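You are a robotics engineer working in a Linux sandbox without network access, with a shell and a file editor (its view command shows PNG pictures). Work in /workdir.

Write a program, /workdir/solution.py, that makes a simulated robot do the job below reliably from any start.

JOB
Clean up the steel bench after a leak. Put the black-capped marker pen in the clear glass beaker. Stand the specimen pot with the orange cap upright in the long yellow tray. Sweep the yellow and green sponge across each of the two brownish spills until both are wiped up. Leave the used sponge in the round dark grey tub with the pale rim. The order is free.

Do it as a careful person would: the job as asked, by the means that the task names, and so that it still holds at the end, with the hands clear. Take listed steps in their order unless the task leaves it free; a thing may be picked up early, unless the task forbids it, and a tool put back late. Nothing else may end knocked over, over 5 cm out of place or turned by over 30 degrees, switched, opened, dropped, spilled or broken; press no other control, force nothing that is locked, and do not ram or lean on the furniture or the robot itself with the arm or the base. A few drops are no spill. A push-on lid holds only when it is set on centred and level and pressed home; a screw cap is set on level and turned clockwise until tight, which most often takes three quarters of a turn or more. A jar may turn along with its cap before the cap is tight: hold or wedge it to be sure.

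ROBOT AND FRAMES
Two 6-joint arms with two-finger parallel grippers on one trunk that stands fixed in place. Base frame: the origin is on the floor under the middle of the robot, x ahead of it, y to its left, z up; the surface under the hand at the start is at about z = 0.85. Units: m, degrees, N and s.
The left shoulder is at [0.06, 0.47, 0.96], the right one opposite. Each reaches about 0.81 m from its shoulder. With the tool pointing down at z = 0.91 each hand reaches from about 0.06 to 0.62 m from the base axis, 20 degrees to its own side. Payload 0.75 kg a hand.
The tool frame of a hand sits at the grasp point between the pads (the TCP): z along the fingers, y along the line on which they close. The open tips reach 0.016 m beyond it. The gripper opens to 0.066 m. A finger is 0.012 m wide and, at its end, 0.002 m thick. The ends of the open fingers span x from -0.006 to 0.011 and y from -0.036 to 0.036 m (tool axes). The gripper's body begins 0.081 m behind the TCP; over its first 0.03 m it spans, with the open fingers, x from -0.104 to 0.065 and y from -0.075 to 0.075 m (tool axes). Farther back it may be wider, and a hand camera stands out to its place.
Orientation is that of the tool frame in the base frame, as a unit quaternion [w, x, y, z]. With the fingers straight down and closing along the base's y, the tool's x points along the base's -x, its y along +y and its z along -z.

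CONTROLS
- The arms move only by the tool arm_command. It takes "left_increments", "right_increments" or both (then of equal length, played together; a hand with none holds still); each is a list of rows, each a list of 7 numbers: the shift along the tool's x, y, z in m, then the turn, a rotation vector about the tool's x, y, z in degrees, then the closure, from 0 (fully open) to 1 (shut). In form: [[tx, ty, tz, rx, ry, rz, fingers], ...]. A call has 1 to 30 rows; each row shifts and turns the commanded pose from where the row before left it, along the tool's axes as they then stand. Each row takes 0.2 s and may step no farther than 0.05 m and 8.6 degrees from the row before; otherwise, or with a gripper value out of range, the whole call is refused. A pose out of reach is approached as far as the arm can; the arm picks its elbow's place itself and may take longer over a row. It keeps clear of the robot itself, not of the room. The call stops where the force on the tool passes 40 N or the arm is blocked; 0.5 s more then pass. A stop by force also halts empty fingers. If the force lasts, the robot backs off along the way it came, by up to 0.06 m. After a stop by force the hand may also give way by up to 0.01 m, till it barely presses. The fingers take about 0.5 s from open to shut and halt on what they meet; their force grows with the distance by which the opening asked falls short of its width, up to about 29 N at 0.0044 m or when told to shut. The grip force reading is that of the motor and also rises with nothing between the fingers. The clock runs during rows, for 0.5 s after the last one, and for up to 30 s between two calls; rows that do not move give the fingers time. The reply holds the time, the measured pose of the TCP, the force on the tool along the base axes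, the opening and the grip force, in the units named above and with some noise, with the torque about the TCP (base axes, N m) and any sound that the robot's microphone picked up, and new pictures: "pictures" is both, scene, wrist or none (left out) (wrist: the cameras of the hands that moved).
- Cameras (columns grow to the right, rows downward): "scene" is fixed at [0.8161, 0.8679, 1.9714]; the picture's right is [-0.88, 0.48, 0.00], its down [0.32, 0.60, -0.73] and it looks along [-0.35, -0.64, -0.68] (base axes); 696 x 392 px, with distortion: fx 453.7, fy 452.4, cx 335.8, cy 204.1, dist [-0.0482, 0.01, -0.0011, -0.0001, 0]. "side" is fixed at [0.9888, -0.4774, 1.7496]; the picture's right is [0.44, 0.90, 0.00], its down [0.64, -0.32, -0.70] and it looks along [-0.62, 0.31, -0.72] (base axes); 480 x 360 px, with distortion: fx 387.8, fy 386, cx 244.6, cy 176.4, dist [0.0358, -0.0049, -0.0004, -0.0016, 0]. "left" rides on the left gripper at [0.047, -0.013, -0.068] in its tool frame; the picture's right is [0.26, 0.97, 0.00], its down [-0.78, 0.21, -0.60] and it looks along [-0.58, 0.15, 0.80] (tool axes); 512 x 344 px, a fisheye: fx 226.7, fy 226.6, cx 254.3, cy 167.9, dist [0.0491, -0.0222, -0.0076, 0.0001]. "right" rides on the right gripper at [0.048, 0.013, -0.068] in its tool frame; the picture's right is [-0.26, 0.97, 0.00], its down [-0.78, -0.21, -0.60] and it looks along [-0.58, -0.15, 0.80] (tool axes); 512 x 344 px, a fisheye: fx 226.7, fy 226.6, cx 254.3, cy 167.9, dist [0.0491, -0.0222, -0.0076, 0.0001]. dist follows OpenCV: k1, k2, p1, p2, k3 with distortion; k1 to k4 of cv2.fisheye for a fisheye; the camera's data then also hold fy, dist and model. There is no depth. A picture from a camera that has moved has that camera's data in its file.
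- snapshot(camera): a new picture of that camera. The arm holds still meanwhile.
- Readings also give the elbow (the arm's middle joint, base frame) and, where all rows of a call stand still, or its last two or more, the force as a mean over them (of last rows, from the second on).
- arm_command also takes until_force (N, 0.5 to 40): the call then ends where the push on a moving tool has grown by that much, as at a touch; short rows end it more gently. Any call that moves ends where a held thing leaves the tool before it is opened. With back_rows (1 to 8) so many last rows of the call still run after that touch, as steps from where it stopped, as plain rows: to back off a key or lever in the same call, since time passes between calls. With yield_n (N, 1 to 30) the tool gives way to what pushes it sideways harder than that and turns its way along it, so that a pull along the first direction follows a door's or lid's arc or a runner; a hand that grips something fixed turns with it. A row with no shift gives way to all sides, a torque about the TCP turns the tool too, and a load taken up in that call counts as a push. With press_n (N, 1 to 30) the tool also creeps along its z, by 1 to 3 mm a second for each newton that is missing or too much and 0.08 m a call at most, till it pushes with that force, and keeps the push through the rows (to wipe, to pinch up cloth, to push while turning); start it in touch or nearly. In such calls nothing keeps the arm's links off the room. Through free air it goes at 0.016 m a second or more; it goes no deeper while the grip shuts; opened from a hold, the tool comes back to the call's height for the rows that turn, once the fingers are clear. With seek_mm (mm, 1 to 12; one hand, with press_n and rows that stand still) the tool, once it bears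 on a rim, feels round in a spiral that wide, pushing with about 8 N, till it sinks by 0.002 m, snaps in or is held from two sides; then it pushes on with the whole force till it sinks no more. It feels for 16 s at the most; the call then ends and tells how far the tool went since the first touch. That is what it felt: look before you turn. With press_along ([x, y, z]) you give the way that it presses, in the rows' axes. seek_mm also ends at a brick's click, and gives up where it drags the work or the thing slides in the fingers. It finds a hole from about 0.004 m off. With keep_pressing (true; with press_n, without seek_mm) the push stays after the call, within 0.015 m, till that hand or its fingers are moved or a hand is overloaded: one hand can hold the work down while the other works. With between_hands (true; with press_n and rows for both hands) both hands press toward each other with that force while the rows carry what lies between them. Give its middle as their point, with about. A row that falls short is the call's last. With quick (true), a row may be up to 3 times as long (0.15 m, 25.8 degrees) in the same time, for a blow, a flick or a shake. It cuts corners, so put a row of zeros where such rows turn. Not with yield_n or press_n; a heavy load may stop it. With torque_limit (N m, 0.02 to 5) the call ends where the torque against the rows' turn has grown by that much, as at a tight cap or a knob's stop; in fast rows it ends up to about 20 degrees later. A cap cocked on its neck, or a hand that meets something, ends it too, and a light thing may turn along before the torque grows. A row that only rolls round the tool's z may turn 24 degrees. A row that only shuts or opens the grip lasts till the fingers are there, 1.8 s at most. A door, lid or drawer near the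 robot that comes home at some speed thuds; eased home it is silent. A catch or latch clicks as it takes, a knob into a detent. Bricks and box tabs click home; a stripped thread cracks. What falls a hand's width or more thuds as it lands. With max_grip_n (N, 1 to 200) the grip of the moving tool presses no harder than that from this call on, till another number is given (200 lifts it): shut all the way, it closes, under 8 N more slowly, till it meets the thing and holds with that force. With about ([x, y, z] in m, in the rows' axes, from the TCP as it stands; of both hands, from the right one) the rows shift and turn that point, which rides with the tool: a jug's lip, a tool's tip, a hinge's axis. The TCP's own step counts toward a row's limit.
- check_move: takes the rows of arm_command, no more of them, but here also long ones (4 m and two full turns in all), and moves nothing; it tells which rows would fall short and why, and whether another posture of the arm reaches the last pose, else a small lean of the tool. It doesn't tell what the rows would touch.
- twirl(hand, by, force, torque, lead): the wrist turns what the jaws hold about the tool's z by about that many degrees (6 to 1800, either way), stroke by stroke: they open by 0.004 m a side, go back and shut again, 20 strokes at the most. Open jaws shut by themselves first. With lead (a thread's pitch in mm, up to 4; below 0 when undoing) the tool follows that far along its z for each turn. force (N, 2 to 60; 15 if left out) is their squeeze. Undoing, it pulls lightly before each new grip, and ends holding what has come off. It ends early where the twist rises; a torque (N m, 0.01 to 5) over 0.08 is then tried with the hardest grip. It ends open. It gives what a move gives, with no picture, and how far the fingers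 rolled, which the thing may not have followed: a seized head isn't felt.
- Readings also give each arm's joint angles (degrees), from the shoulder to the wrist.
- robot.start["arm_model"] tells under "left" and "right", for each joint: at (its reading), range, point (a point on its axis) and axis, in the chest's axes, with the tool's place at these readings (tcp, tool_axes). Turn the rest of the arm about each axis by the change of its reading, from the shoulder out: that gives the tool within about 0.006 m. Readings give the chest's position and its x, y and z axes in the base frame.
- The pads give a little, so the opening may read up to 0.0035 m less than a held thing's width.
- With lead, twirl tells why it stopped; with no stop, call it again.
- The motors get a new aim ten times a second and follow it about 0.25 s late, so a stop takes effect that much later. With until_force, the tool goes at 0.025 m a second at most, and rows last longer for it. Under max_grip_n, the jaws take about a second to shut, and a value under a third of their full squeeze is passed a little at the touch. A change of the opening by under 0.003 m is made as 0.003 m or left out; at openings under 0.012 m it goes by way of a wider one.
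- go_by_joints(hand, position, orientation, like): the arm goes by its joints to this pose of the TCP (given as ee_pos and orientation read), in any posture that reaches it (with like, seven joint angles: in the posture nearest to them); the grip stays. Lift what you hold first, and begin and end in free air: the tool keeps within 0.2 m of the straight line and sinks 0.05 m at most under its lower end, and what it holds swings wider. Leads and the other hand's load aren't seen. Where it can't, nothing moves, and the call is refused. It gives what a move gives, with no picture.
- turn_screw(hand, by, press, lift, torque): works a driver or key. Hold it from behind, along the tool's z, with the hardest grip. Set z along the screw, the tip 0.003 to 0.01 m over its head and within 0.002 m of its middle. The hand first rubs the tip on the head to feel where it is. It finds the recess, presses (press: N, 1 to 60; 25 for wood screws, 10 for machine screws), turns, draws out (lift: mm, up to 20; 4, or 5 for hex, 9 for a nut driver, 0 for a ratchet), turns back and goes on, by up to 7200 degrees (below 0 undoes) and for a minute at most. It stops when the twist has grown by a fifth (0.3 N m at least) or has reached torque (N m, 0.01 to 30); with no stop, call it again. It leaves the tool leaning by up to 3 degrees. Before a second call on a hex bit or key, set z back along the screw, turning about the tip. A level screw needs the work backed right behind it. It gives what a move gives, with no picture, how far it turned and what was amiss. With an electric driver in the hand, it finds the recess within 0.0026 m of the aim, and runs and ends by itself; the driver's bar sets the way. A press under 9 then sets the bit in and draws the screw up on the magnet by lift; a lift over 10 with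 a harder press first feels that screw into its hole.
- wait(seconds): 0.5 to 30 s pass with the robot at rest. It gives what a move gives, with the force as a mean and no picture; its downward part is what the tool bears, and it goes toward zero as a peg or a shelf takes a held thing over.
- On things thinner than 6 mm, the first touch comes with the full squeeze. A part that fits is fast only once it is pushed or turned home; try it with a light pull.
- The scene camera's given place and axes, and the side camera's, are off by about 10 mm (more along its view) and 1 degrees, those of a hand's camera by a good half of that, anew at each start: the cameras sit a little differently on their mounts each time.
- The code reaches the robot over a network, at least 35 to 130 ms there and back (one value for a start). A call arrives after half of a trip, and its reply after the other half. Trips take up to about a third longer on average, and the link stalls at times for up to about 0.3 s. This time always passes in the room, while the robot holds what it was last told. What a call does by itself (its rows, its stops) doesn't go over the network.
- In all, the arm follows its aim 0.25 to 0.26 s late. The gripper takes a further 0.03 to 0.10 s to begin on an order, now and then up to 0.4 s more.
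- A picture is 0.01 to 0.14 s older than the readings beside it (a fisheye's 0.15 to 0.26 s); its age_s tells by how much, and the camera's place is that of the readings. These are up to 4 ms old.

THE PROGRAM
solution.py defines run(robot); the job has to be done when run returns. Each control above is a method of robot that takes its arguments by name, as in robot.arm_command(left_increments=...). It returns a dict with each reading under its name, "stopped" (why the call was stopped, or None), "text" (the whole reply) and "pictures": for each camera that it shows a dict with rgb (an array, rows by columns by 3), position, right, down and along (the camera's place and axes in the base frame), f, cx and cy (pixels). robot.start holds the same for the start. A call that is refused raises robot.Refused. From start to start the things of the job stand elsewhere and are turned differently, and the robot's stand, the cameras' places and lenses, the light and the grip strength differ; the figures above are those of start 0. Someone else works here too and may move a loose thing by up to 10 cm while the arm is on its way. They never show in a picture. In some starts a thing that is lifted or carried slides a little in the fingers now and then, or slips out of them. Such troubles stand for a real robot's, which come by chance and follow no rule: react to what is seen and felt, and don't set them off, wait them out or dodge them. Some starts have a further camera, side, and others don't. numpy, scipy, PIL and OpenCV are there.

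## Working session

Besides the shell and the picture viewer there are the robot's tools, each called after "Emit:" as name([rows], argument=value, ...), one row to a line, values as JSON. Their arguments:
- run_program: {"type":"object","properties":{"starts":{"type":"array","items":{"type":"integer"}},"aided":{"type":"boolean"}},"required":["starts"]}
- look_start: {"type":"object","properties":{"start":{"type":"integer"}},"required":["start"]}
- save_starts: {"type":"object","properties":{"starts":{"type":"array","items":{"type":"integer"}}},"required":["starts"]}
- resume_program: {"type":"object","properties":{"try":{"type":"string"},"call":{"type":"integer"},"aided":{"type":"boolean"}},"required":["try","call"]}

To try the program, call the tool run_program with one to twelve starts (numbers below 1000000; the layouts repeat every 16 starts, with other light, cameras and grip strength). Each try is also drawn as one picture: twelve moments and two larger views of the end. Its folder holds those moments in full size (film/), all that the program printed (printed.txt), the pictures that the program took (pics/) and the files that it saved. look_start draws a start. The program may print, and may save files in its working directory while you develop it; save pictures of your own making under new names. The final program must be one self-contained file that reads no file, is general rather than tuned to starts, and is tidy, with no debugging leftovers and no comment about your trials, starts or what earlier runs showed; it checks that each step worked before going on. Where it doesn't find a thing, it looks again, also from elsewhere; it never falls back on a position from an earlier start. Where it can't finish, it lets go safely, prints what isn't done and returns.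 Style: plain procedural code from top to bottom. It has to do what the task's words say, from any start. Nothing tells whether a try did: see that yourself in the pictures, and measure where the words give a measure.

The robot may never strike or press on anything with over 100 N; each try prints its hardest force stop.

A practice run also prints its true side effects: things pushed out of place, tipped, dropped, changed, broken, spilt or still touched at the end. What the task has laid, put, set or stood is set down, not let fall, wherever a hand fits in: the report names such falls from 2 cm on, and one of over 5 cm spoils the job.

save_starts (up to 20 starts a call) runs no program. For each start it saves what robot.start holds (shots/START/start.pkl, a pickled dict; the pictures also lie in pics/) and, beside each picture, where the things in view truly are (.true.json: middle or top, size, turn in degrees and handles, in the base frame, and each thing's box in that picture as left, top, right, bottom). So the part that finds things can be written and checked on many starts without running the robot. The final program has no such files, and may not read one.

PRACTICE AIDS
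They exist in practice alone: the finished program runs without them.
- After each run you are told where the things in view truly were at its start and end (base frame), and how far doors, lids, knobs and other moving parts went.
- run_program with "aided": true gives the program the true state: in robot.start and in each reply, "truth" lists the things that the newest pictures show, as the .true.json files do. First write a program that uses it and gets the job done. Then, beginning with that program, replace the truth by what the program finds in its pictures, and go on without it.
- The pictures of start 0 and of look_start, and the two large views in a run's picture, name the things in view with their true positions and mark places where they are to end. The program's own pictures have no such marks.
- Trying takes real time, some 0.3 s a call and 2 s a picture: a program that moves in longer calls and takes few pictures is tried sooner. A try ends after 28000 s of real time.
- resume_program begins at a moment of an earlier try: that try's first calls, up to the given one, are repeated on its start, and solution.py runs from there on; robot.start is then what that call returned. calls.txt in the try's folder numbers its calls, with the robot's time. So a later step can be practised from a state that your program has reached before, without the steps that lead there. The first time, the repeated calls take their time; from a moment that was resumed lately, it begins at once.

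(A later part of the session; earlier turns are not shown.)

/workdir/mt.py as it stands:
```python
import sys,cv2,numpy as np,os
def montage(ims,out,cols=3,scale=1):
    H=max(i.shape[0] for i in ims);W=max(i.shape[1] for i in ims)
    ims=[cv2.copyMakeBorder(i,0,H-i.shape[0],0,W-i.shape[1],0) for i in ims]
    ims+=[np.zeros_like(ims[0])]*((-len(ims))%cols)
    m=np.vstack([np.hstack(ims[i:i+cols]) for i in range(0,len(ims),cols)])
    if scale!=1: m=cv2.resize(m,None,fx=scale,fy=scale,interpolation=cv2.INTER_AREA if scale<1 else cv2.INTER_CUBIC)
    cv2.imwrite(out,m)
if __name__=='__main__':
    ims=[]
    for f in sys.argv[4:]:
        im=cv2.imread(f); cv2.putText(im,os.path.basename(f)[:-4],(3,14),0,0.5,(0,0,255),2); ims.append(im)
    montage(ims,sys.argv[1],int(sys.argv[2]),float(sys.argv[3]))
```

```bash
cd /workdir && ls && wc -l src/*.py && cat src/80_act.py
```

```text
build.sh
collect.py
cy.sh
debug.py
dump.py
e1.py
ed.py
ev.py
ev2.py
exp.py
expbase.py
fin.py
fing.pkl
fing.py
gen.py
geo.py
kin.py
lg.sh
lib.py
mont.py
mt.py
pc.py
pics
pv.py
r1.py
r2.py
r3.py
r4.py
runs
shots
sm.sh
solution.py
src
start0
t1.py
t10.py
t11.py
t12.py
t13.py
t14.py
t15.py
t16.py
t17.py
t18.py
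t19.py
t2.py
t20.py
t21.py
t22.py
t23.py
t24.py
t25.py
t26.py
t27.py
t28.py
t29.py
t3.py
t30.py
t31.py
t32.py
t4.py
t5.py
t6.py
t7.py
t8.py
t8b.py
t9.py
top.py
truepose.py
v
   26 src/10_head.py
   90 src/20_geometry.py
  112 src/30_motion.py
   96 src/40_plan.py
  206 src/50_camera.py
  278 src/60_find.py
  102 src/70_track.py
   34 src/75_spill.py
  536 src/80_act.py
  316 src/90_job.py
 1796 total
# ---------------------------------------------------------------- going and looking

PARK = {'left': (np.array([0.32, 0.47, 1.14]), tool_axes(0, 0)), 'right': (np.array([0.32, -0.47, 1.14]), tool_axes(0, 0))}
SURVEY = {'right': ((0.3, -0.35, 10, 0), (0.3, -0.14, 20, 0), (0.38, -0.2, 15, 10)),    # x, y, heading, lean
          'left': ((0.3, 0.13, -20, 0), (0.39, 0.19, -15, 10), (0.37, 0.32, -10, 0), (0.44, 0.44, 0, 0), (0.29, 0.45, 0, 0))}


def load_points(held):
    return None if held is None else held['centre'] + GRIP[held['form']]['shape'] @ held['axes'].T


def holder(name):
    return next((hand for hand in HANDS if rig[hand]['held'] and rig[hand]['held']['name'] == name), None)


def way_to(hand, pose):
    return route(hand, tcp(hand), pose, obstacles(), opening(hand), load_points(rig[hand]['held']))


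def go(hand, pose):
    """Go round the obstacles to a pose, with the other arm out of the way."""
    other = HANDS[hand == 'left']
    if pose is not PARK[hand] and np.linalg.norm(tcp(other)[0] - PARK[other][0]) > 0.03:
        go(other, PARK[other])
    poses, room = way_to(hand, pose)
    if room < 0:
        raise Trouble('no clear way for the %s hand' % hand)
    move(hand, poses)


def go_to_best(hand, options):
    """Go to the cheapest of the options (cost, pose, details) to which there is a way. Returns its details.

    Poses from which the work has gone wrong before cost more.
    """
    def total(option):
        place, axes = option[1]
        return option[0] + 3 * sum(np.linalg.norm(place - p) < 0.03 and np.linalg.norm(axes - a) < 0.7 for p, a in rig['shunned'])

    for _, pose, details in sorted([option for option in options if option[0] < np.inf], key=total)[:12]:
        if way_to(hand, pose)[1] > 0.003:
            rig['chosen'] = pose
            go(hand, pose)
            return details
    raise Trouble('no room for the %s hand to work in' % hand)


def look_at(hand, points, distance, earlier=()):
    """Take a picture from where the points are best in view, and from another side than the earlier pictures."""
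    middle, options = points.mean(0), []
    blocks, load = obstacles(), load_points(rig[hand]['held'])
    offsets = [[0, aside, distance] for aside in (0.0, -0.1, 0.1)]
    if load is None:
        offsets = [offsets[0], [-0.5 * distance, 0, 0.85 * distance]]
    for heading in bearing(middle - SHOULDER[hand]) + np.arange(-120, 121, 30):
        for lean in (-12, 0, 15, 30):
            for offset in offsets:
                axes = tool_axes(heading, lean)
                pose = middle - axes @ offset, axes
                side = unit(pose[0] + axes @ rig[hand]['view']['at'] - middle)
                cost = strain(hand, [pose], blocks, opening(hand), load) + abs(lean) / 15 + 3 * (1 - side[2])
                cost += 20 * (1 - share_in_view(hand, pose, points)) + np.linalg.norm(axes - tcp(hand)[1]) / 2
                cost += 12 * max([0.0] + [0.8 - np.linalg.norm(side - unit(pic['at'] - middle)) for pic in earlier])
                options.append((cost, pose, None))
    go_to_best(hand, options)
    return look(hand)


def peer_at(hand, points):
    """Take a picture from a pose near the present one at which the load hides least of the points."""
    (place, axes), options = tcp(hand), []
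    heading, lean = heading_and_lean(axes)
    blocks, load = obstacles(), load_points(rig[hand]['held'])
    for shift in grid(np.arange(-0.08, 0.09, 0.04), np.arange(-0.08, 0.09, 0.04), [0.0, 0.05]):
        for change in (-30, -15, 0, 15, 30):
            pose = place + turn(2, heading) @ shift, tool_axes(heading, lean + change)
            cost = 20 * (1 - share_in_view(hand, pose, points)) + 20 * np.linalg.norm(shift) + abs(change) / 20
            options.append((cost, pose))
    options = sorted(options, key=lambda option: option[0])[:120]
    go_to_best(hand, [(cost + strain(hand, [pose], blocks, opening(hand), load), pose, None) for cost, pose in options])
    return look(hand)


def sweep(hand):
    """Pictures of the hand's half of the bench; the first ones also serve to measure how its camera sits."""
    pics, plain = [], [read_picture(rig['robot'].start['pictures'][hand])]
    aside = (0, 1, -1)[rig['surveys'] % 3]
    for x, y, heading, lean in SURVEY[hand]:
        go(hand, (np.array([x, y + 0.03 * aside, 1.13]), tool_axes(heading + 25 * aside, lean)))
        plain.append(snapshot(hand))
        if not rig[hand]['measured'] and len(plain) > 2:
            rig[hand]['measured'] = measure_mount(hand, plain) > 0.8
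        pics.append((plain[-1], rig['reply']))
    now = rig['reply']
    for pic, rig['reply'] in pics:
        attach_to_hand(pic, hand)
    rig['reply'] = now
    return [pic for pic, _ in pics]


def fixed_pictures():
    return [look(camera) for camera in rig['robot'].start['pictures'] if camera not in HANDS]


def survey(names):
    """Look over the whole bench, each time from other places, and place these things anew. Returns the pictures."""
    pics = sweep('right') + sweep('left') + fixed_pictures()
    rig['surveys'] += 1
    for name in names:
        agree(name, pics)
    return pics


def nearest_hand(point):
    return min(HANDS, key=lambda hand: np.linalg.norm(point[:2] - SHOULDER[hand][:2]))


def find_again(name):
    """Look for a thing round the place where it last was, then all over the bench."""
    if name in world:
        point = np.r_[world[name]['centre'][:2], BENCH]
        hand = nearest_hand(point)
        pics = [look_at(hand, point + ring(0.09, count=12), 0.24)]
        pics.append(look_at(hand, point + ring(0.09, count=12), 0.24, pics))
        agree(name, pics + fixed_pictures())
    if name not in world and rig['surveys'] < 5:
        survey([name])
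    if name not in world:
        raise Trouble('the %s is nowhere to be seen' % name)


def locate(name):
    """A thing as it was last seen; one that has been missed is looked for first."""
    if name not in world or world[name].get('lost'):
        find_again(name)
    return world[name]


def confirmed(name, test):
    """Whether one of up to four pictures of a thing, taken from different sides, passes the test."""
    hand, pics = nearest_hand(locate(name)['centre']), []
    for count in range(4):
        points = world[name]['centre'] + ring(0.04, count=8)
        pics.append(look_at(hand, points, 0.13, pics[1:]) if count else look(hand))
        if update(pics[-1], name) and test(pics[-1]):
            return True
    return False


def is_inside(name, vessel, test):
    """Whether a thing that was last seen at a vessel, or is nowhere on the bench, shows in that vessel."""
    if holder(name) or vessel not in world:
        return False
    if name in world and not (world[name].get('lost') and apart(world[name], world[vessel]) < 0.15):
        return False
    inside = confirmed(vessel, test)
    if inside or name in world:
        world[name] = dict(world.get(name) or resting(name, world[vessel]['centre'], 0), lost=True, away=inside)
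    return inside


def rim_of(name):
    return world[name]['centre'] + RIMS[name] @ turn(2, world[name]['yaw']).T


def home_in(hand, name, path_for):
    """From the first pose of a path to its second, which follow the thing as the hand's camera sees it.

    Where a load hides most of a vessel's rim, the hand first looks at it from aside.
    """
    held = rig[hand]['held']
    if held and share_in_view(hand, tcp(hand), rim_of(name)) < 0.45:
        if not update(peer_at(hand, rim_of(name)), name):
            world[name]['lost'] = True
            raise Trouble('the %s is not where it was' % name)
        go(hand, path_for(world[name])[0])
    for step in range(6):
        before = world[name]
        pic = look(hand)
        if held:
            measure_load(hand, pic)
        if not update(pic, name) and not (held and share_in_view(hand, tcp(hand), rim_of(name)) < 0.45):
            world[name]['lost'] = True
            raise Trouble('the %s is not where it was' % name)
        if not alike(before, world[name]) or (step and apart(before, world[name]) > 0.025):
            raise Trouble('the %s has been moved' % name)
        path = path_for(world[name])
        off = path[1][0] - tcp(hand)[0]
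        if step and np.linalg.norm(off[:2]) < 0.002 + 0.002 * step and abs(off[2]) < 0.01:
            return path
        reach(hand, path[1])
    raise Trouble('the hand does not come to rest over the %s' % name)


# ---------------------------------------------------------------- taking hold

# For each form: the opening on the way in and when shut, the squeeze, the opening read in a hold, its outer points.
POT_SHAPE = np.vstack([ring(0.021, (0.0065, -0.0065), 12), ring(0.017, (-0.035, -0.0645), 12)])
GRIP = {'pot': {'open': OPEN, 'shut': 0.0, 'force': 18, 'reads': (0.028, 0.047), 'shape': POT_SHAPE},
        'pen': {'open': 0.046, 'shut': 0.0, 'force': 22, 'reads': (0.011, 0.03),
                'shape': ring(0.009, np.linspace(-0.0675, 0.0675, 7), 6)[:, [2, 0, 1]]},
        'sponge': {'open': OPEN, 'shut': 0.038, 'force': 200, 'reads': (0.03, 0.05),
                   'shape': grid(np.linspace(-0.0475, 0.0475, 5), [-0.0325, 0, 0.0325], [-0.032, 0])},
        'sponge on edge': {'open': OPEN, 'shut': 0.014, 'force': 200, 'reads': (0.008, 0.028),
                           'shape': grid(np.linspace(-0.0475, 0.0475, 5), [-0.016, 0.016], [-0.065, -0.032, 0])}}
GRIP['lying pot'] = dict(GRIP['pot'], force=25)


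def grasps(form, askew):
    """Ways to take a thing: the heading from its own, the lean, how far ahead of its middle, and a cost.

    In a tight place the pen may be taken askew; the shutting fingers then turn it.
    """
    if form == 'pot':
        return [{'turn': t, 'lean': lean, 'cost': abs(lean - 15) / 15}
                for t in range(0, 360, 15) for lean in (5, 15, 25, 35, 45)]
    if form == 'lying pot':
        return [{'turn': 180 * (lean < 0), 'lean': lean, 'cost': 0.0} for lean in (-35, -25, -15, 35, 45)]
    if form == 'pen':
        return [{'turn': t, 'lean': lean, 'shift': shift, 'skew': skew, 'cost': abs(lean - 25) / 15 + t / 180 + abs(skew) / 6}
                for t in (0, 180) for lean in (-15, 0, 10, 20, 30, 37) for shift in (-0.05, -0.02, 0.02)
                for skew in ((0, -17, 17, -33, 33) if askew else (0,))]
    return [{'turn': t, 'lean': lean, 'side': side, 'cost': abs(lean - 20) / 15}
            for t in (0, 180) for lean in (0, 10, 20, 28, 36) for side in (-1, 1)]


def grasp_path(thing, grasp):
    """Two poses to look from, and the poses from there to the hold.

    The flat sponge is as wide as the open fingers. So the hand rolls aside, puts one finger down beside it, nudges it
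    with that finger and meanwhile rolls level, which brings the other finger down clear of its edge.
    """
    heading = thing['yaw'] + grasp['turn']
    axes = tool_axes(heading + grasp.get('skew', 0), grasp['lean'])
    point = thing['centre'] + grasp.get('shift', 0) * along(heading)
    if thing['form'] != 'sponge':
        depth, back = {'pot': (0.002, 0.042), 'lying pot': (0.003, 0.042), 'pen': (0.009, 0.03),
                       'sponge on edge': (-0.022, 0.055)}[thing['form']]
        hold = point - axes @ [0.002, 0, depth], axes
        return [shifted(hold, back=back + 0.06), shifted(hold, back=back), hold]
    side, path = grasp['side'], []
    point = point + 0.008 * np.tan(np.radians(grasp['lean'])) * along(heading)
    for gap, depth, roll in ((0.008, -0.008, 18), (0.008, 0.008, 18), (-0.0015, 0.008, 16), (-0.001, 0.008, 9),
                             (-0.001, 0.008, 0), (-0.001, 0.019, 0)):
        rolled = Rotation.from_rotvec(np.radians(-side * roll) * along(heading)).as_matrix() @ axes
        tip = point + side * (0.0325 + gap) * along(heading + 90) - depth * UP
        path.append((tip - rolled @ [0.003, side * 0.034, TIP], rolled))
    return [shifted(path[-1], back=0.11)] + path


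def hold_of(name, thing, pose):
    """A thing's pose in the axes of a tool that has shut on it. A fallen pot is held as a tilted upright one."""
    heading = heading_and_lean(pose[1])[0]
    yaw = heading + 180 * round(wrap(thing['yaw'] - heading) / 180) * (SYMMETRY.get(thing['form']) == 360)
    form, tilt = ('pot', -90) if thing['form'] == 'lying pot' else (thing['form'], 0)
    return {'name': name, 'form': form, 'centre': (thing['centre'] - pose[0]) @ pose[1] * [1, 0, 1],
            'axes': pose[1].T @ turn(2, yaw) @ turn(1, tilt)}


def pose_with(held, centre, heading, lean):
    """The tool's pose that puts the middle of its load there."""
    axes = tool_axes(heading, lean)
    return centre - axes @ held['centre'], axes


def lean_for(up):
    """The lean at which this direction in the tool's axes points up."""
    return np.degrees(np.arctan2(-up[0], -up[2]))


def measure_load(hand, pic):
    """The pen and the pot can turn and slide in the fingers: fit them anew, unless too much of them is hidden."""
    held = rig[hand]['held']
    if held['name'] == 'sponge':
        return
    colour, outline, spans, sure = {'pen': ('dark', pen_outline, (16, 9, 5, 3, 2), 0.7),
                                    'pot': ('orange', outline_of(POT_CAP), (25, 14, 8, 4, 2), 0.85)}[held['name']]
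    local = dict(rig[hand]['view'], hidden=pic['fingers'])
    pads, fits = np.array([0.002, 0, 0.009]), []
    for pitch, slide in product((0, -7, 7, -14, 14, -22, 22, -32, 32), (0, -0.005, 0.005, -0.012, 0.012)):
        centre = pads + turn(1, pitch) @ (held['centre'] + slide * held['axes'][:, 0] - pads)
        fit = fit_outline(local, colour_score(pic, colour), outline, centre, turn(1, pitch) @ held['axes'],
                          [0.006, 0.002, 0.004, 2, 6, 2], spans, 0.18)
        off_pads = np.linalg.norm(np.cross(fit['centre'] - pads, fit['axes'][:, 0]))
        if fit['support'] > sure and fit['in_view'] > 0.55 and (held['name'] == 'pot' or off_pads < 0.007):
            change = 3 * np.linalg.norm(fit['centre'] - held['centre']) + 0.1 * np.linalg.norm(fit['axes'] - held['axes'])
            fits.append(dict(fit, merit=fit['support'] - change))
    if fits:
        best = max(fits, key=lambda fit: fit['merit'])
        held.update(centre=best['centre'], axes=best['axes'])


def straddle(hand, grasp):
    """Get the fingers down on both sides of the flat sponge. If the second one dents its top, nudge it again."""
    for stages in ((2, 3, 4, 5), (3, 3, 4, 5), (3, 3, 4, 5)):
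        for stage in stages:
            move_through(hand, [grasp_path(world['sponge'], grasp)[stage]])
            fit = refresh(look(hand), 'sponge')
        if fit and fit['support'] > 0.9:
            break
    move_through(hand, [grasp_path(world['sponge'], grasp)[6]])


def pick(hand, name, options):
    """Take a thing with the best of these grasps (cost, grasp) and lift it."""
    form = world[name]['form']
    rig['handled'].add(name)
    set_fingers(hand, GRIP[form]['open'])
    grasp = go_to_best(hand, [(cost, grasp_path(world[name], g)[0], g) for cost, g in options])
    path = home_in(hand, name, lambda thing: grasp_path(thing, grasp))
    if clearance(hand, path[2:], obstacles([name]), opening(hand)) < 0:
        raise Trouble('no room for the fingers at the %s' % name)
    if form == 'pen':
        move_through(hand, [shifted(path[2], up=0.008)])
        lower(hand, shifted(path[2], up=-0.014))
        move(hand, [shifted(tcp(hand), up=0.001)])
    elif form == 'sponge':
        straddle(hand, grasp)
    else:
        reach(hand, path[2])
    set_fingers(hand, GRIP[form]['shut'], GRIP[form]['force'])
    rig[hand]['held'] = hold_of(name, world[name], tcp(hand))
    world[name]['away'] = True
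    if not grips(hand):
        raise Trouble('the fingers missed the %s' % name)
    move_through(hand, [shifted(tcp(hand), up=0.045)])
    measure_load(hand, look(hand))


def let_go(hand):
    """Stop pressing, open the fingers, and note the thing where they held it."""
    follow(hand, [tcp(hand)])
    held, (place, axes) = rig[hand]['held'], tcp(hand)
    rig[hand]['held'] = None
    set_fingers(hand, OPEN)
    world[held['name']] = resting(held['form'], place + axes @ held['centre'], bearing((axes @ held['axes'])[:, 0]))


def sponge_clings(hand):
    """Whether foam shows right at a fingertip or fills much of the picture, and isn't the sponge lying below."""
    pic, (place, axes) = look(hand), tcp(hand)
    foam = np.float32(colour_score(pic, 'foam') > 0.55)
    beside = place + grid([0.003], [-0.03, 0.03], [0.012, 0.016, 0.02]) @ axes.T
    touching = sample(cv2.blur(foam, (7, 7)), project(pic, beside)[None]).max() > 0.5
    return (foam.mean() > 0.1 or touching) and not refresh(pic, 'sponge')


def shed_sponge(hand):
    """Let the sponge go. Foam catches on a finger that is drawn off slowly, so the hand is snatched away."""
    held, low = rig[hand]['held'], tcp(hand)
    let_go(hand)
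    for twist in (12, -12, 20, -20, None):
        away = 0.1 * unit(UP @ tcp(hand)[1] - UP)
        command(hand, [[*away.tolist(), 0.0, 0.0, 0.0, 0.0], [0.0] * 7], quick=True)
        if not sponge_clings(hand):
            return
        if twist:
            follow(hand, straight(tcp(hand), low) + straight(low, (low[0], turn(2, twist) @ low[1])), True)
    set_fingers(hand, GRIP[held['form']]['shut'])
    rig[hand]['held'] = held
    world['sponge']['away'] = True
    raise Trouble('the sponge clings to the fingers')


def set_down(hand, pose):
    """Lower the load until it rests at about this pose."""
    move_through(hand, [shifted(pose, up=0.016)])
    if not lower(hand, shifted(pose, up=-0.025)):
        raise Trouble('nothing bears the %s' % rig[hand]['held']['name'])


def put_on_bench(hand, spots):
    """Lay or stand the load at the best of these spots (cost, spot), and draw the hand away."""
    held = rig[hand]['held']
    pose = go_to_best(hand, [(extra + cost, shifted(pose, up=0.045), pose)
                             for extra, spot in spots for cost, pose in bench_poses(hand, held, spot)])
    set_down(hand, pose)
    if held['name'] == 'sponge':
        shed_sponge(hand)
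    else:
        let_go(hand)
        move_through(hand, [shifted(tcp(hand), back=0.04), shifted(tcp(hand), back=0.08, up=0.02)])


def bench_poses(hand, held, spot):
    """Poses, with their cost, that rest a load at a spot."""
    lean = lean_for(held['axes'][:, 2])
    if held['form'] == 'pot':
        headings = bearing(spot['centre'] - SHOULDER[hand]) + np.arange(-150, 151, 30)
    else:
        ahead = bearing((tool_axes(0, lean) @ held['axes'])[:, 0])
        headings = spot['yaw'] - ahead + np.arange(0, 360, SYMMETRY[held['form']])
    poses = [pose_with(held, spot['centre'], heading, lean) for heading in headings]
    blocks = obstacles([held['name']])
    return [(strain(hand, [pose, shifted(pose, back=0.08, up=0.02)], blocks, OPEN, load_points(held)), pose) for pose in poses]


def possible_grasps(hand, name, thing, askew=False):
    """The grasps for which there is room, as their cost, the grasp and the hold that it gives."""
    blocks, width, possible = obstacles([name]), GRIP[thing['form']]['open'], []
    for grasp in grasps(thing['form'], askew):
        path = grasp_path(thing, grasp)
        cost = grasp['cost'] + strain(hand, path[:3] + path[-1:], blocks, width)
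        held = hold_of(name, thing, path[-1])
        if cost < np.inf and not (grasp.get('skew') and clearance(hand, path[-1:], blocks, width, load_points(held)) < 0):
            possible.append((cost, grasp, held))
    return possible


def rated(hand, possible, use):
    """These grasps, cheapest first, with the cost of what is then done with that hold."""
    options = [(cost + use(hand, held), grasp) for cost, grasp, held in possible]
    return sorted([option for option in options if option[0] < np.inf], key=lambda option: option[0])


def remembered(use):
    """The same cost function, worked out once for each kind of hold."""
    known = {}

    def cost(hand, held):
        key = hand, tuple(np.round(held['centre'], 3) + 0), tuple(np.round(held['axes'][:, 0], 2) + 0)
        if key not in known:
            known[key] = use(hand, held)
        return known[key]
    return cost


def free_spots(name, hand):
    """Clear places on the bench that lie handy for this hand and near to the thing."""
    form, back = 'pot' if name == 'pot' else world[name]['form'], world['rack']['centre'][0] - 0.11
    points = grid(np.arange(world['front'], max(back, world['front'] + 0.01), 0.03), np.arange(-0.3, 0.5, 0.03), [HEIGHT[form]])
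    gaps = np.min([footprint_gap(points, b) for b in obstacles([name])]
                  + [np.linalg.norm(points[:, None, :2] - spill['left'][::9], axis=-1).min(1, initial=1) + 0.02
                     for spill in world['spills']], 0)
    reaches = [np.linalg.norm((points - SHOULDER[h])[:, :2], axis=1) for h in (hand, nearest_hand(world[name]['centre']))]
    costs = np.maximum(0.12 - gaps, 0) + sum(np.maximum(r - 0.52, 0) + np.maximum(0.3 - r, 0) for r in reaches)
    costs += 0.1 * np.linalg.norm(points - world[name]['centre'], axis=1)
    turns = (0, -35, 35, 90) if form in SYMMETRY else (0,)
    best = [points[i] for i in np.argsort(costs) if gaps[i] > 0.07][:10]
    return [resting(form, point, bearing(point - SHOULDER[hand]) + t) for point in best for t in turns]


def spots_for(hand, name, use):
    """Free spots on the bench, each with the cost of taking the thing from there."""
    return [(min([cost for cost, _ in rated(hand, possible_grasps(hand, name, spot), use)], default=np.inf), spot)
            for spot in free_spots(name, hand)]


def best_relay(hand, name, use, limit):
    """The cheapest way, under the limit, to move a thing to a spot from which this hand takes it well. Or None."""
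    possible, relay = {carrier: possible_grasps(carrier, name, world[name], True) for carrier in HANDS}, None
    for after, spot in sorted(spots_for(hand, name, use), key=lambda option: option[0]):
        for carrier in HANDS:
            cheap = [option for option in possible[carrier] if option[0] + after < limit]
            first = rated(carrier, cheap, remembered(lambda h, held: min(cost for cost, _ in bench_poses(h, held, spot))))
            if first and first[0][0] + after < limit:
                limit, relay = first[0][0] + after, (carrier, first, spot)
    return relay


def shove_path(thing, option):
    """Two poses to look from, then the shut fingertips go down beside the thing and push it along one of its axes."""
    way, axes = along(thing['yaw'] + option['way']), tool_axes(option['heading'], option['lean'])
    over = thing['centre'] + (BENCH - HEIGHT[thing['form']] + 0.06) * UP - TIP * axes[:, 2], axes
    touch = over[0] + (GRIP[thing['form']]['shape'] @ along(option['way'])).min() * way
    beside, beyond = (touch - option['gap'] * way, axes), (touch + option['length'] * way, axes)
    return [shifted(over, back=0.06), over, beside, shifted(beside, up=-0.06), shifted(beyond, up=-0.06), beyond]


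def shove_options(hand, name):
    """Ways to push a thing over clear bench to where it can be taken."""
    thing, blocks, options = world[name], obstacles([name]), []
    outline = thing['centre'] + GRIP[thing['form']]['shape'] @ turn(2, thing['yaw']).T
    for way, length in product((0, 90, 180, 270), (0.045, 0.07, 0.095)):
        shift = length * along(thing['yaw'] + way)
        gaps = [min(footprint_gap(outline + t * shift, b).min() for b in blocks) for t in np.linspace(0, 1, 5)]
        moved = dict(thing, centre=thing['centre'] + shift)
        if min(gaps) < min(gaps[0] - 0.006, 0.01) or moved['centre'][0] < world['front'] - 0.01:
            continue
        after = min([cost for h in HANDS for cost, _, _ in possible_grasps(h, name, moved, True)], default=np.inf)
        for gap, heading, lean in product((0.018, 0.034), range(0, 360, 30), (0, 20, 36)) if after < np.inf else ():
            option = {'way': way, 'length': length, 'gap': gap, 'heading': heading, 'lean': lean}
            path = shove_path(thing, option)
            if min(clearance(hand, path[:2], blocks), clearance(hand, path[2:4], obstacles(), 0.0)) > 0.006:
                options.append((after + 20 * length + strain(hand, path, blocks, 0.0), path[0], option))
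    return [option for option in options if option[0] < np.inf]


def shove(name):
    """Push a thing out of a place that is too tight for the open fingers. Tells whether there was a way."""
    options = {hand: shove_options(hand, name) for hand in HANDS}
    hand = min(options, key=lambda hand: min([option[0] for option in options[hand]], default=np.inf))
    if not options[hand]:
        return False
    option = go_to_best(hand, options[hand])
    path = home_in(hand, name, lambda thing: shove_path(thing, option))
    world[name]['lost'] = True
    set_fingers(hand, 0.0, 10)
    move_through(hand, [path[2], shifted(path[3], up=0.016)])
    lower(hand, shifted(path[3], up=-0.01))
    start = shifted(tcp(hand), up=0.003)
    end = start[0] + path[4][0] - path[3][0], start[1]
    move_through(hand, [start, end])
    move_through(hand, [(0.8 * end[0] + 0.2 * start[0], end[1]), path[5]])
    world[name]['centre'] = world[name]['centre'] + option['length'] * along(world[name]['yaw'] + option['way'])
    set_fingers(hand, OPEN)
    return True


def take(hand, name, use):
    """Have a thing in this hand, in a hold that suits its use, and return that hold.

    If the thing lies badly for that, either hand first carries or pushes it to a better spot.
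    """
    use, other = remembered(use), holder(name)
    if any(rig[h]['held'] for h in HANDS if h != other):
        raise Trouble('a hand is still full')
    if other == hand and use(hand, rig[hand]['held']) < 25:
        return rig[hand]['held']
    if other:
        put_on_bench(other, spots_for(hand, name, use))
    for moves_left in (3, 2, 1, 0):
        direct = rated(hand, possible_grasps(hand, name, locate(name)), use)
        cost = direct[0][0] if direct else np.inf
        relay = best_relay(hand, name, use, cost - 6) if moves_left and cost > 8 else None
        if relay:
            carrier, first, spot = relay
            pick(carrier, name, first)
            put_on_bench(carrier, [(0, spot)])
        elif direct:
            break
        elif not (moves_left and name != 'pot' and shove(name)):
            world[name]['lost'] = True
            raise Trouble('no way to take the %s' % name)
    pick(hand, name, direct)
    return rig[hand]['held']
```

```bash
cd /workdir && cat t31.py && cat t32.py && cat pv.py && cat ed.py && cat debug.py
```

```text
import os; os.environ['OMP_NUM_THREADS']='1'
import numpy as np,lib as S,glob,re,sys,time,multiprocessing as mp
from pv import get,rec
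def job(d):
    run=os.path.basename(d); out={'pot':[],'pen':[]}; rng=np.random.default_rng(1)
    for i,r in enumerate(rec(run)):
        h=r['camera']
        if h in S.HANDS and r['arms'][h]['held'] and r['arms'][h]['held']['name'] in out:
            p=get(run,i); held=S.rig[h]['held']; old=dict(held)
            S.measure_load(h,p); new=dict(held)
            if len(sys.argv)>1:
                piv=np.array([0.002,0,0.01]); R=S.turn(1,rng.uniform(-20,20))
                held.update(centre=piv+R@(new['centre']+rng.uniform(-0.012,0.012)*new['axes'][:,0]+rng.uniform(-0.003,0.002)*np.array([0,0,1])-piv),axes=R@new['axes'])
                old=new; S.measure_load(h,p); new=held
            out[held['name']].append('%s%3.0f'%(np.round(1000*(new['centre']-old['centre']))[::2].astype(int),S.wrap(S.lean_for(new['axes'][:,2])-S.lean_for(old['axes'][:,2]))))
    return run[2:]+' pen '+' '.join(out['pen'][:6])
if __name__=='__main__':
    with mp.Pool(2) as P:
        for o in P.imap(job,sorted(glob.glob('runs/027_*')+glob.glob('runs/028_*')+glob.glob('runs/030_*'))): print(re.sub(' +',' ',o))
import numpy as np,lib as S,sys,cv2
from pv import get,rec
from mt import montage
ims=[]
for run in sys.argv[1:]:
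    idx=[i for i,r in enumerate(rec(run)) if r['camera'] in S.HANDS and r['arms'][r['camera']]['held'] and r['arms'][r['camera']]['held']['name']=='pen']
    for i in (idx[:2]+idx[-2:] if run[-2:] in ("19","28") else idx[:2]):
        p=get(run,i); h=p['hand']; held=S.rig[h]['held']; old=dict(held); S.measure_load(h,p); v=S.rig[h]['view']
        im=cv2.resize(np.uint8(np.clip(p['rgb'],0,255)),None,fx=2,fy=2,interpolation=cv2.INTER_CUBIC)
        for f,c in ((old,(0,255,0)),(held,(255,0,0))):
            pts,_=S.pen_outline((v['at']-f['centre'])@f['axes'])
            for q in S.project(v,f['centre']+pts@f['axes'].T): cv2.circle(im,(int(2*q[0]+.5),int(2*q[1]+.5)),2,c,-1)
        im=im[:,300:720].copy(); cv2.putText(im,'%s %d'%(run[-7:],i),(5,20),0,.7,(255,255,0),2); ims.append(im)
from PIL import Image
while len(ims)%4: ims.append(ims[0]*0)
Image.fromarray(np.vstack([np.hstack(ims[k:k+4]) for k in range(0,len(ims),4)])).save('v/a.png')
"""pv.py RUN idx... : show logged pictures with masks and the world as the program had it"""
import pickle,glob,sys,copy,numpy as np,cv2
import lib as S
from mt import montage
from ev import draw
np.set_printoptions(linewidth=200,suppress=True,precision=4)
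_c={}
def rec(run):
    f=sorted(glob.glob('runs/%s*/pics.pkl'%run),key=len)[0]
    if f not in _c: _c[f]=pickle.load(open(f,'rb'))
    return _c[f]
def get(run,i,mounts=None):
    R=rec(run); r=R[i]
    S.world.clear(); S.world.update(copy.deepcopy(r['world']))
    S.rig['reply']=r['reply']; S.rig.setdefault('handled',set())
    for n in S.SURE:
        if n in S.world: S.world[n].setdefault('form',n)
    for h in S.HANDS: S.rig[h]=copy.deepcopy(r['arms'][h]); S.rig[h]['mount']=R[-1]['arms'][h]['mount']
    for h in S.HANDS:
        if S.rig[h]['held']: S.rig[h]['held'].setdefault('form',S.rig[h]['held']['name'])
    p=S.read_picture(dict(r['raw'],rgb=cv2.imdecode(r['png'],1)))
    if r['camera'] in S.HANDS: S.attach_to_hand(p,r['camera'])
    p['tag']='%s %d %s t%.0f'%(run,i%len(R),r['camera'],r['reply']['time_s']); p['truth']=r['truth']
    return p
if __name__=='__main__':
    ims=[];run=None;scale=1;cols=3;plain=False
    for a in sys.argv[1:]:
        if a.startswith('x'): scale=float(a[1:]); continue
        if a.startswith('c'): cols=int(a[1:]); continue
        if a=='plain': plain=True; continue
        if '_' in a: run=a; continue
        p=get(run,int(a))
        fits=[(n,dict(centre=w['centre'],axes=S.turn(2,w['yaw']),support=0)) for n,w in S.world.items() if n in S.SURE and not w.get('away')]
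        if plain: fits=[]; p['hidden']=p['hidden']&False
        ims.append(draw(p,[f for f in fits if (np.abs(S.project(p,f[1]['centre'])-[256,172])<[330,260]).all()],scale))
    montage(ims,'v/a.png',min(cols,len(ims)),1)
def sub(f,a,b):
    f=f if '/' in f or f.endswith('.py') else [x for x in __import__('glob').glob('src/%s*'%f)][0]
    s=open(f).read(); assert s.count(a)==1,(f,a,s.count(a)); open(f,'w').write(s.replace(a,b))
def func(f,name,new):
    """replace a whole top-level function"""
    import re,glob
    f=glob.glob('src/%s*'%f)[0]; s=open(f).read()
    m=re.search(r'^def %s\(.*?(?=^\n\n\S|\Z)'%name,s,re.S|re.M); assert m,name
    open(f,'w').write(s[:m.start()]+new.strip('\n')+'\n'+s[m.end():])
import pickle, time, traceback, copy
np.set_printoptions(linewidth=200, suppress=True, precision=4)
_log = open('log.txt', 'w'); _pics = []; _T = {}
def _p(*a):
    print('%6.1f' % rig['reply']['time_s'], *a, file=_log, flush=True)
def _r(x): return np.round(np.asarray(x, float), 4).tolist()
def _wrap(name, before=None, after=None):
    f = globals()[name]
    def g(*a, **k):
        if before: before(*a, **k)
        t = time.process_time(); r = f(*a, **k)
        if after: after(r, time.process_time() - t, *a, **k)
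        return r
    g.__name__ = name; globals()[name] = g
def _pose(p): return '%s hl %s' % (_r(p[0]), np.round(heading_and_lean(p[1])).tolist())
def _thing(t): return t and '%s yaw %.0f sup %.2f view %.2f' % (_r(t['centre']), t['yaw'], t.get('support', 0), t.get('in_view', 0))
_snap = snapshot
def snapshot(camera):
    rig['reply'] = rig['robot'].wait(seconds=0.5)
    r = rig['robot'].snapshot(camera=camera)
    for t in r.get('truth', []): _T[t['name']] = t
    raw = r['pictures'][camera]
    _pics.append(dict(camera=camera, raw={k: v for k, v in raw.items() if k != 'rgb'}, png=cv2.imencode('.png', raw['rgb'])[1], reply={k: v for k, v in rig['reply'].items() if k != 'pictures'},
                      world=copy.deepcopy(world), arms={h: copy.deepcopy({k: v for k, v in rig[h].items() if k != 'view'}) for h in HANDS}, truth=dict(_T)))
    _p('  pic', len(_pics) - 1, camera)
    return read_picture(raw)
_wrap('agree', after=lambda r, t, n, pics: _p('agree', n, _thing(world.get(n)), '%.1fs' % t))
_wrap('find_spills', after=lambda r, t, pics: _p('spills', [(_r(s['points'].mean(0)), len(s['points']) * 4) for s in r]))
_wrap('refresh', after=lambda r, t, pic, target: _p('  update', target, _thing(r), 'tcp', pic['hand'] and _pose(tcp(pic['hand']))))
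_wrap('go', before=lambda h, p: _p('go', h, _pose(p)))
_wrap('route', after=lambda r, t, *a: (r[1] < 0.012 or t > 2) and _p('  route room %.3f n %d %.1fs' % (r[1], len(r[0]), t)))
_wrap('go_to_best', after=lambda r, t, h, o: _p('  chose', r, 'cost %.1f' % min(x[0] for x in o)))
_wrap('lower', after=lambda r, t, h, p: _p('  lower', r, 'at', _r(tcp(h)[0]), 'goal', _r(p[0]), 'F', rig['reply'][h + '_contact_force']))
_wrap('command', after=lambda r, t, h, rows, **k: r and _p('  STOP', h, r, 'w', opening(h), rig['reply'][h + '_grasp_force']))
_wrap('set_fingers', after=lambda r, t, h, *a: _p('  fingers', h, a, opening(h), rig['reply'][h + '_grasp_force']))
_wrap('measure_load', after=lambda r, t, h, pic: _p('  load', _r(rig[h]['held']['centre']), _r(rig[h]['held']['axes'][:, 0]), 'w', opening(h), rig['reply'][h + '_grasp_force']))
_wrap('pick', before=lambda h, n, o: _p('PICK', h, n, _thing(world[n]), '%.1f' % o[0][0]))
_wrap('put_on_bench', before=lambda h, s: _p('PUT', h, len(s), _thing(min(s, key=lambda x: x[0])[1]) if s else None))
_wrap('wipe', before=lambda h, s: _p('WIPE', h, _r(s.mean(0)), len(s) * 4))
_wrap('remains', after=lambda r, t, h, s: _p('  remains', len(r) and (_r(r.mean(0)), len(r) * 4)))
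_wrap('find_again', before=lambda n: _p('FIND', n))
_wrap('back_off', before=lambda: _p('TROUBLE', traceback.format_exc().strip().splitlines()[-1]))
_wrap('attempt', before=lambda d, s, *a: _p('STEP', s.__name__), after=lambda r, t, d, s, *a: _p('END', s.__name__, r, 'cpu %.0f real %.0f' % (t, time.time() - _t0)))
_t0 = time.time()
_wrap('confirmed', after=lambda r, t, n, test: _p('  confirmed', n, r))
_wrap('sponge_clings', after=lambda r, t, h: _p('  clings', r))
_run = run
def run(robot):
    try: _run(robot)
    finally: pickle.dump(_pics, open('pics.pkl', 'wb'))
def lower(hand, pose, _lower=lower):
    lags = []; mv = globals()['move']
    def spy(h, poses, pressing=False):
        mv(h, poses, pressing); lags.append(round(1000 * (tcp(h)[0][2] - poses[-1][0][2]), 1))
    globals()['move'] = spy
    try: return _lower(hand, pose)
    finally: globals()['move'] = mv; _p('  lags', [float(x) for x in lags])
_wrap('shove', before=lambda n: _p('SHOVE', n, _thing(world[n])))
```

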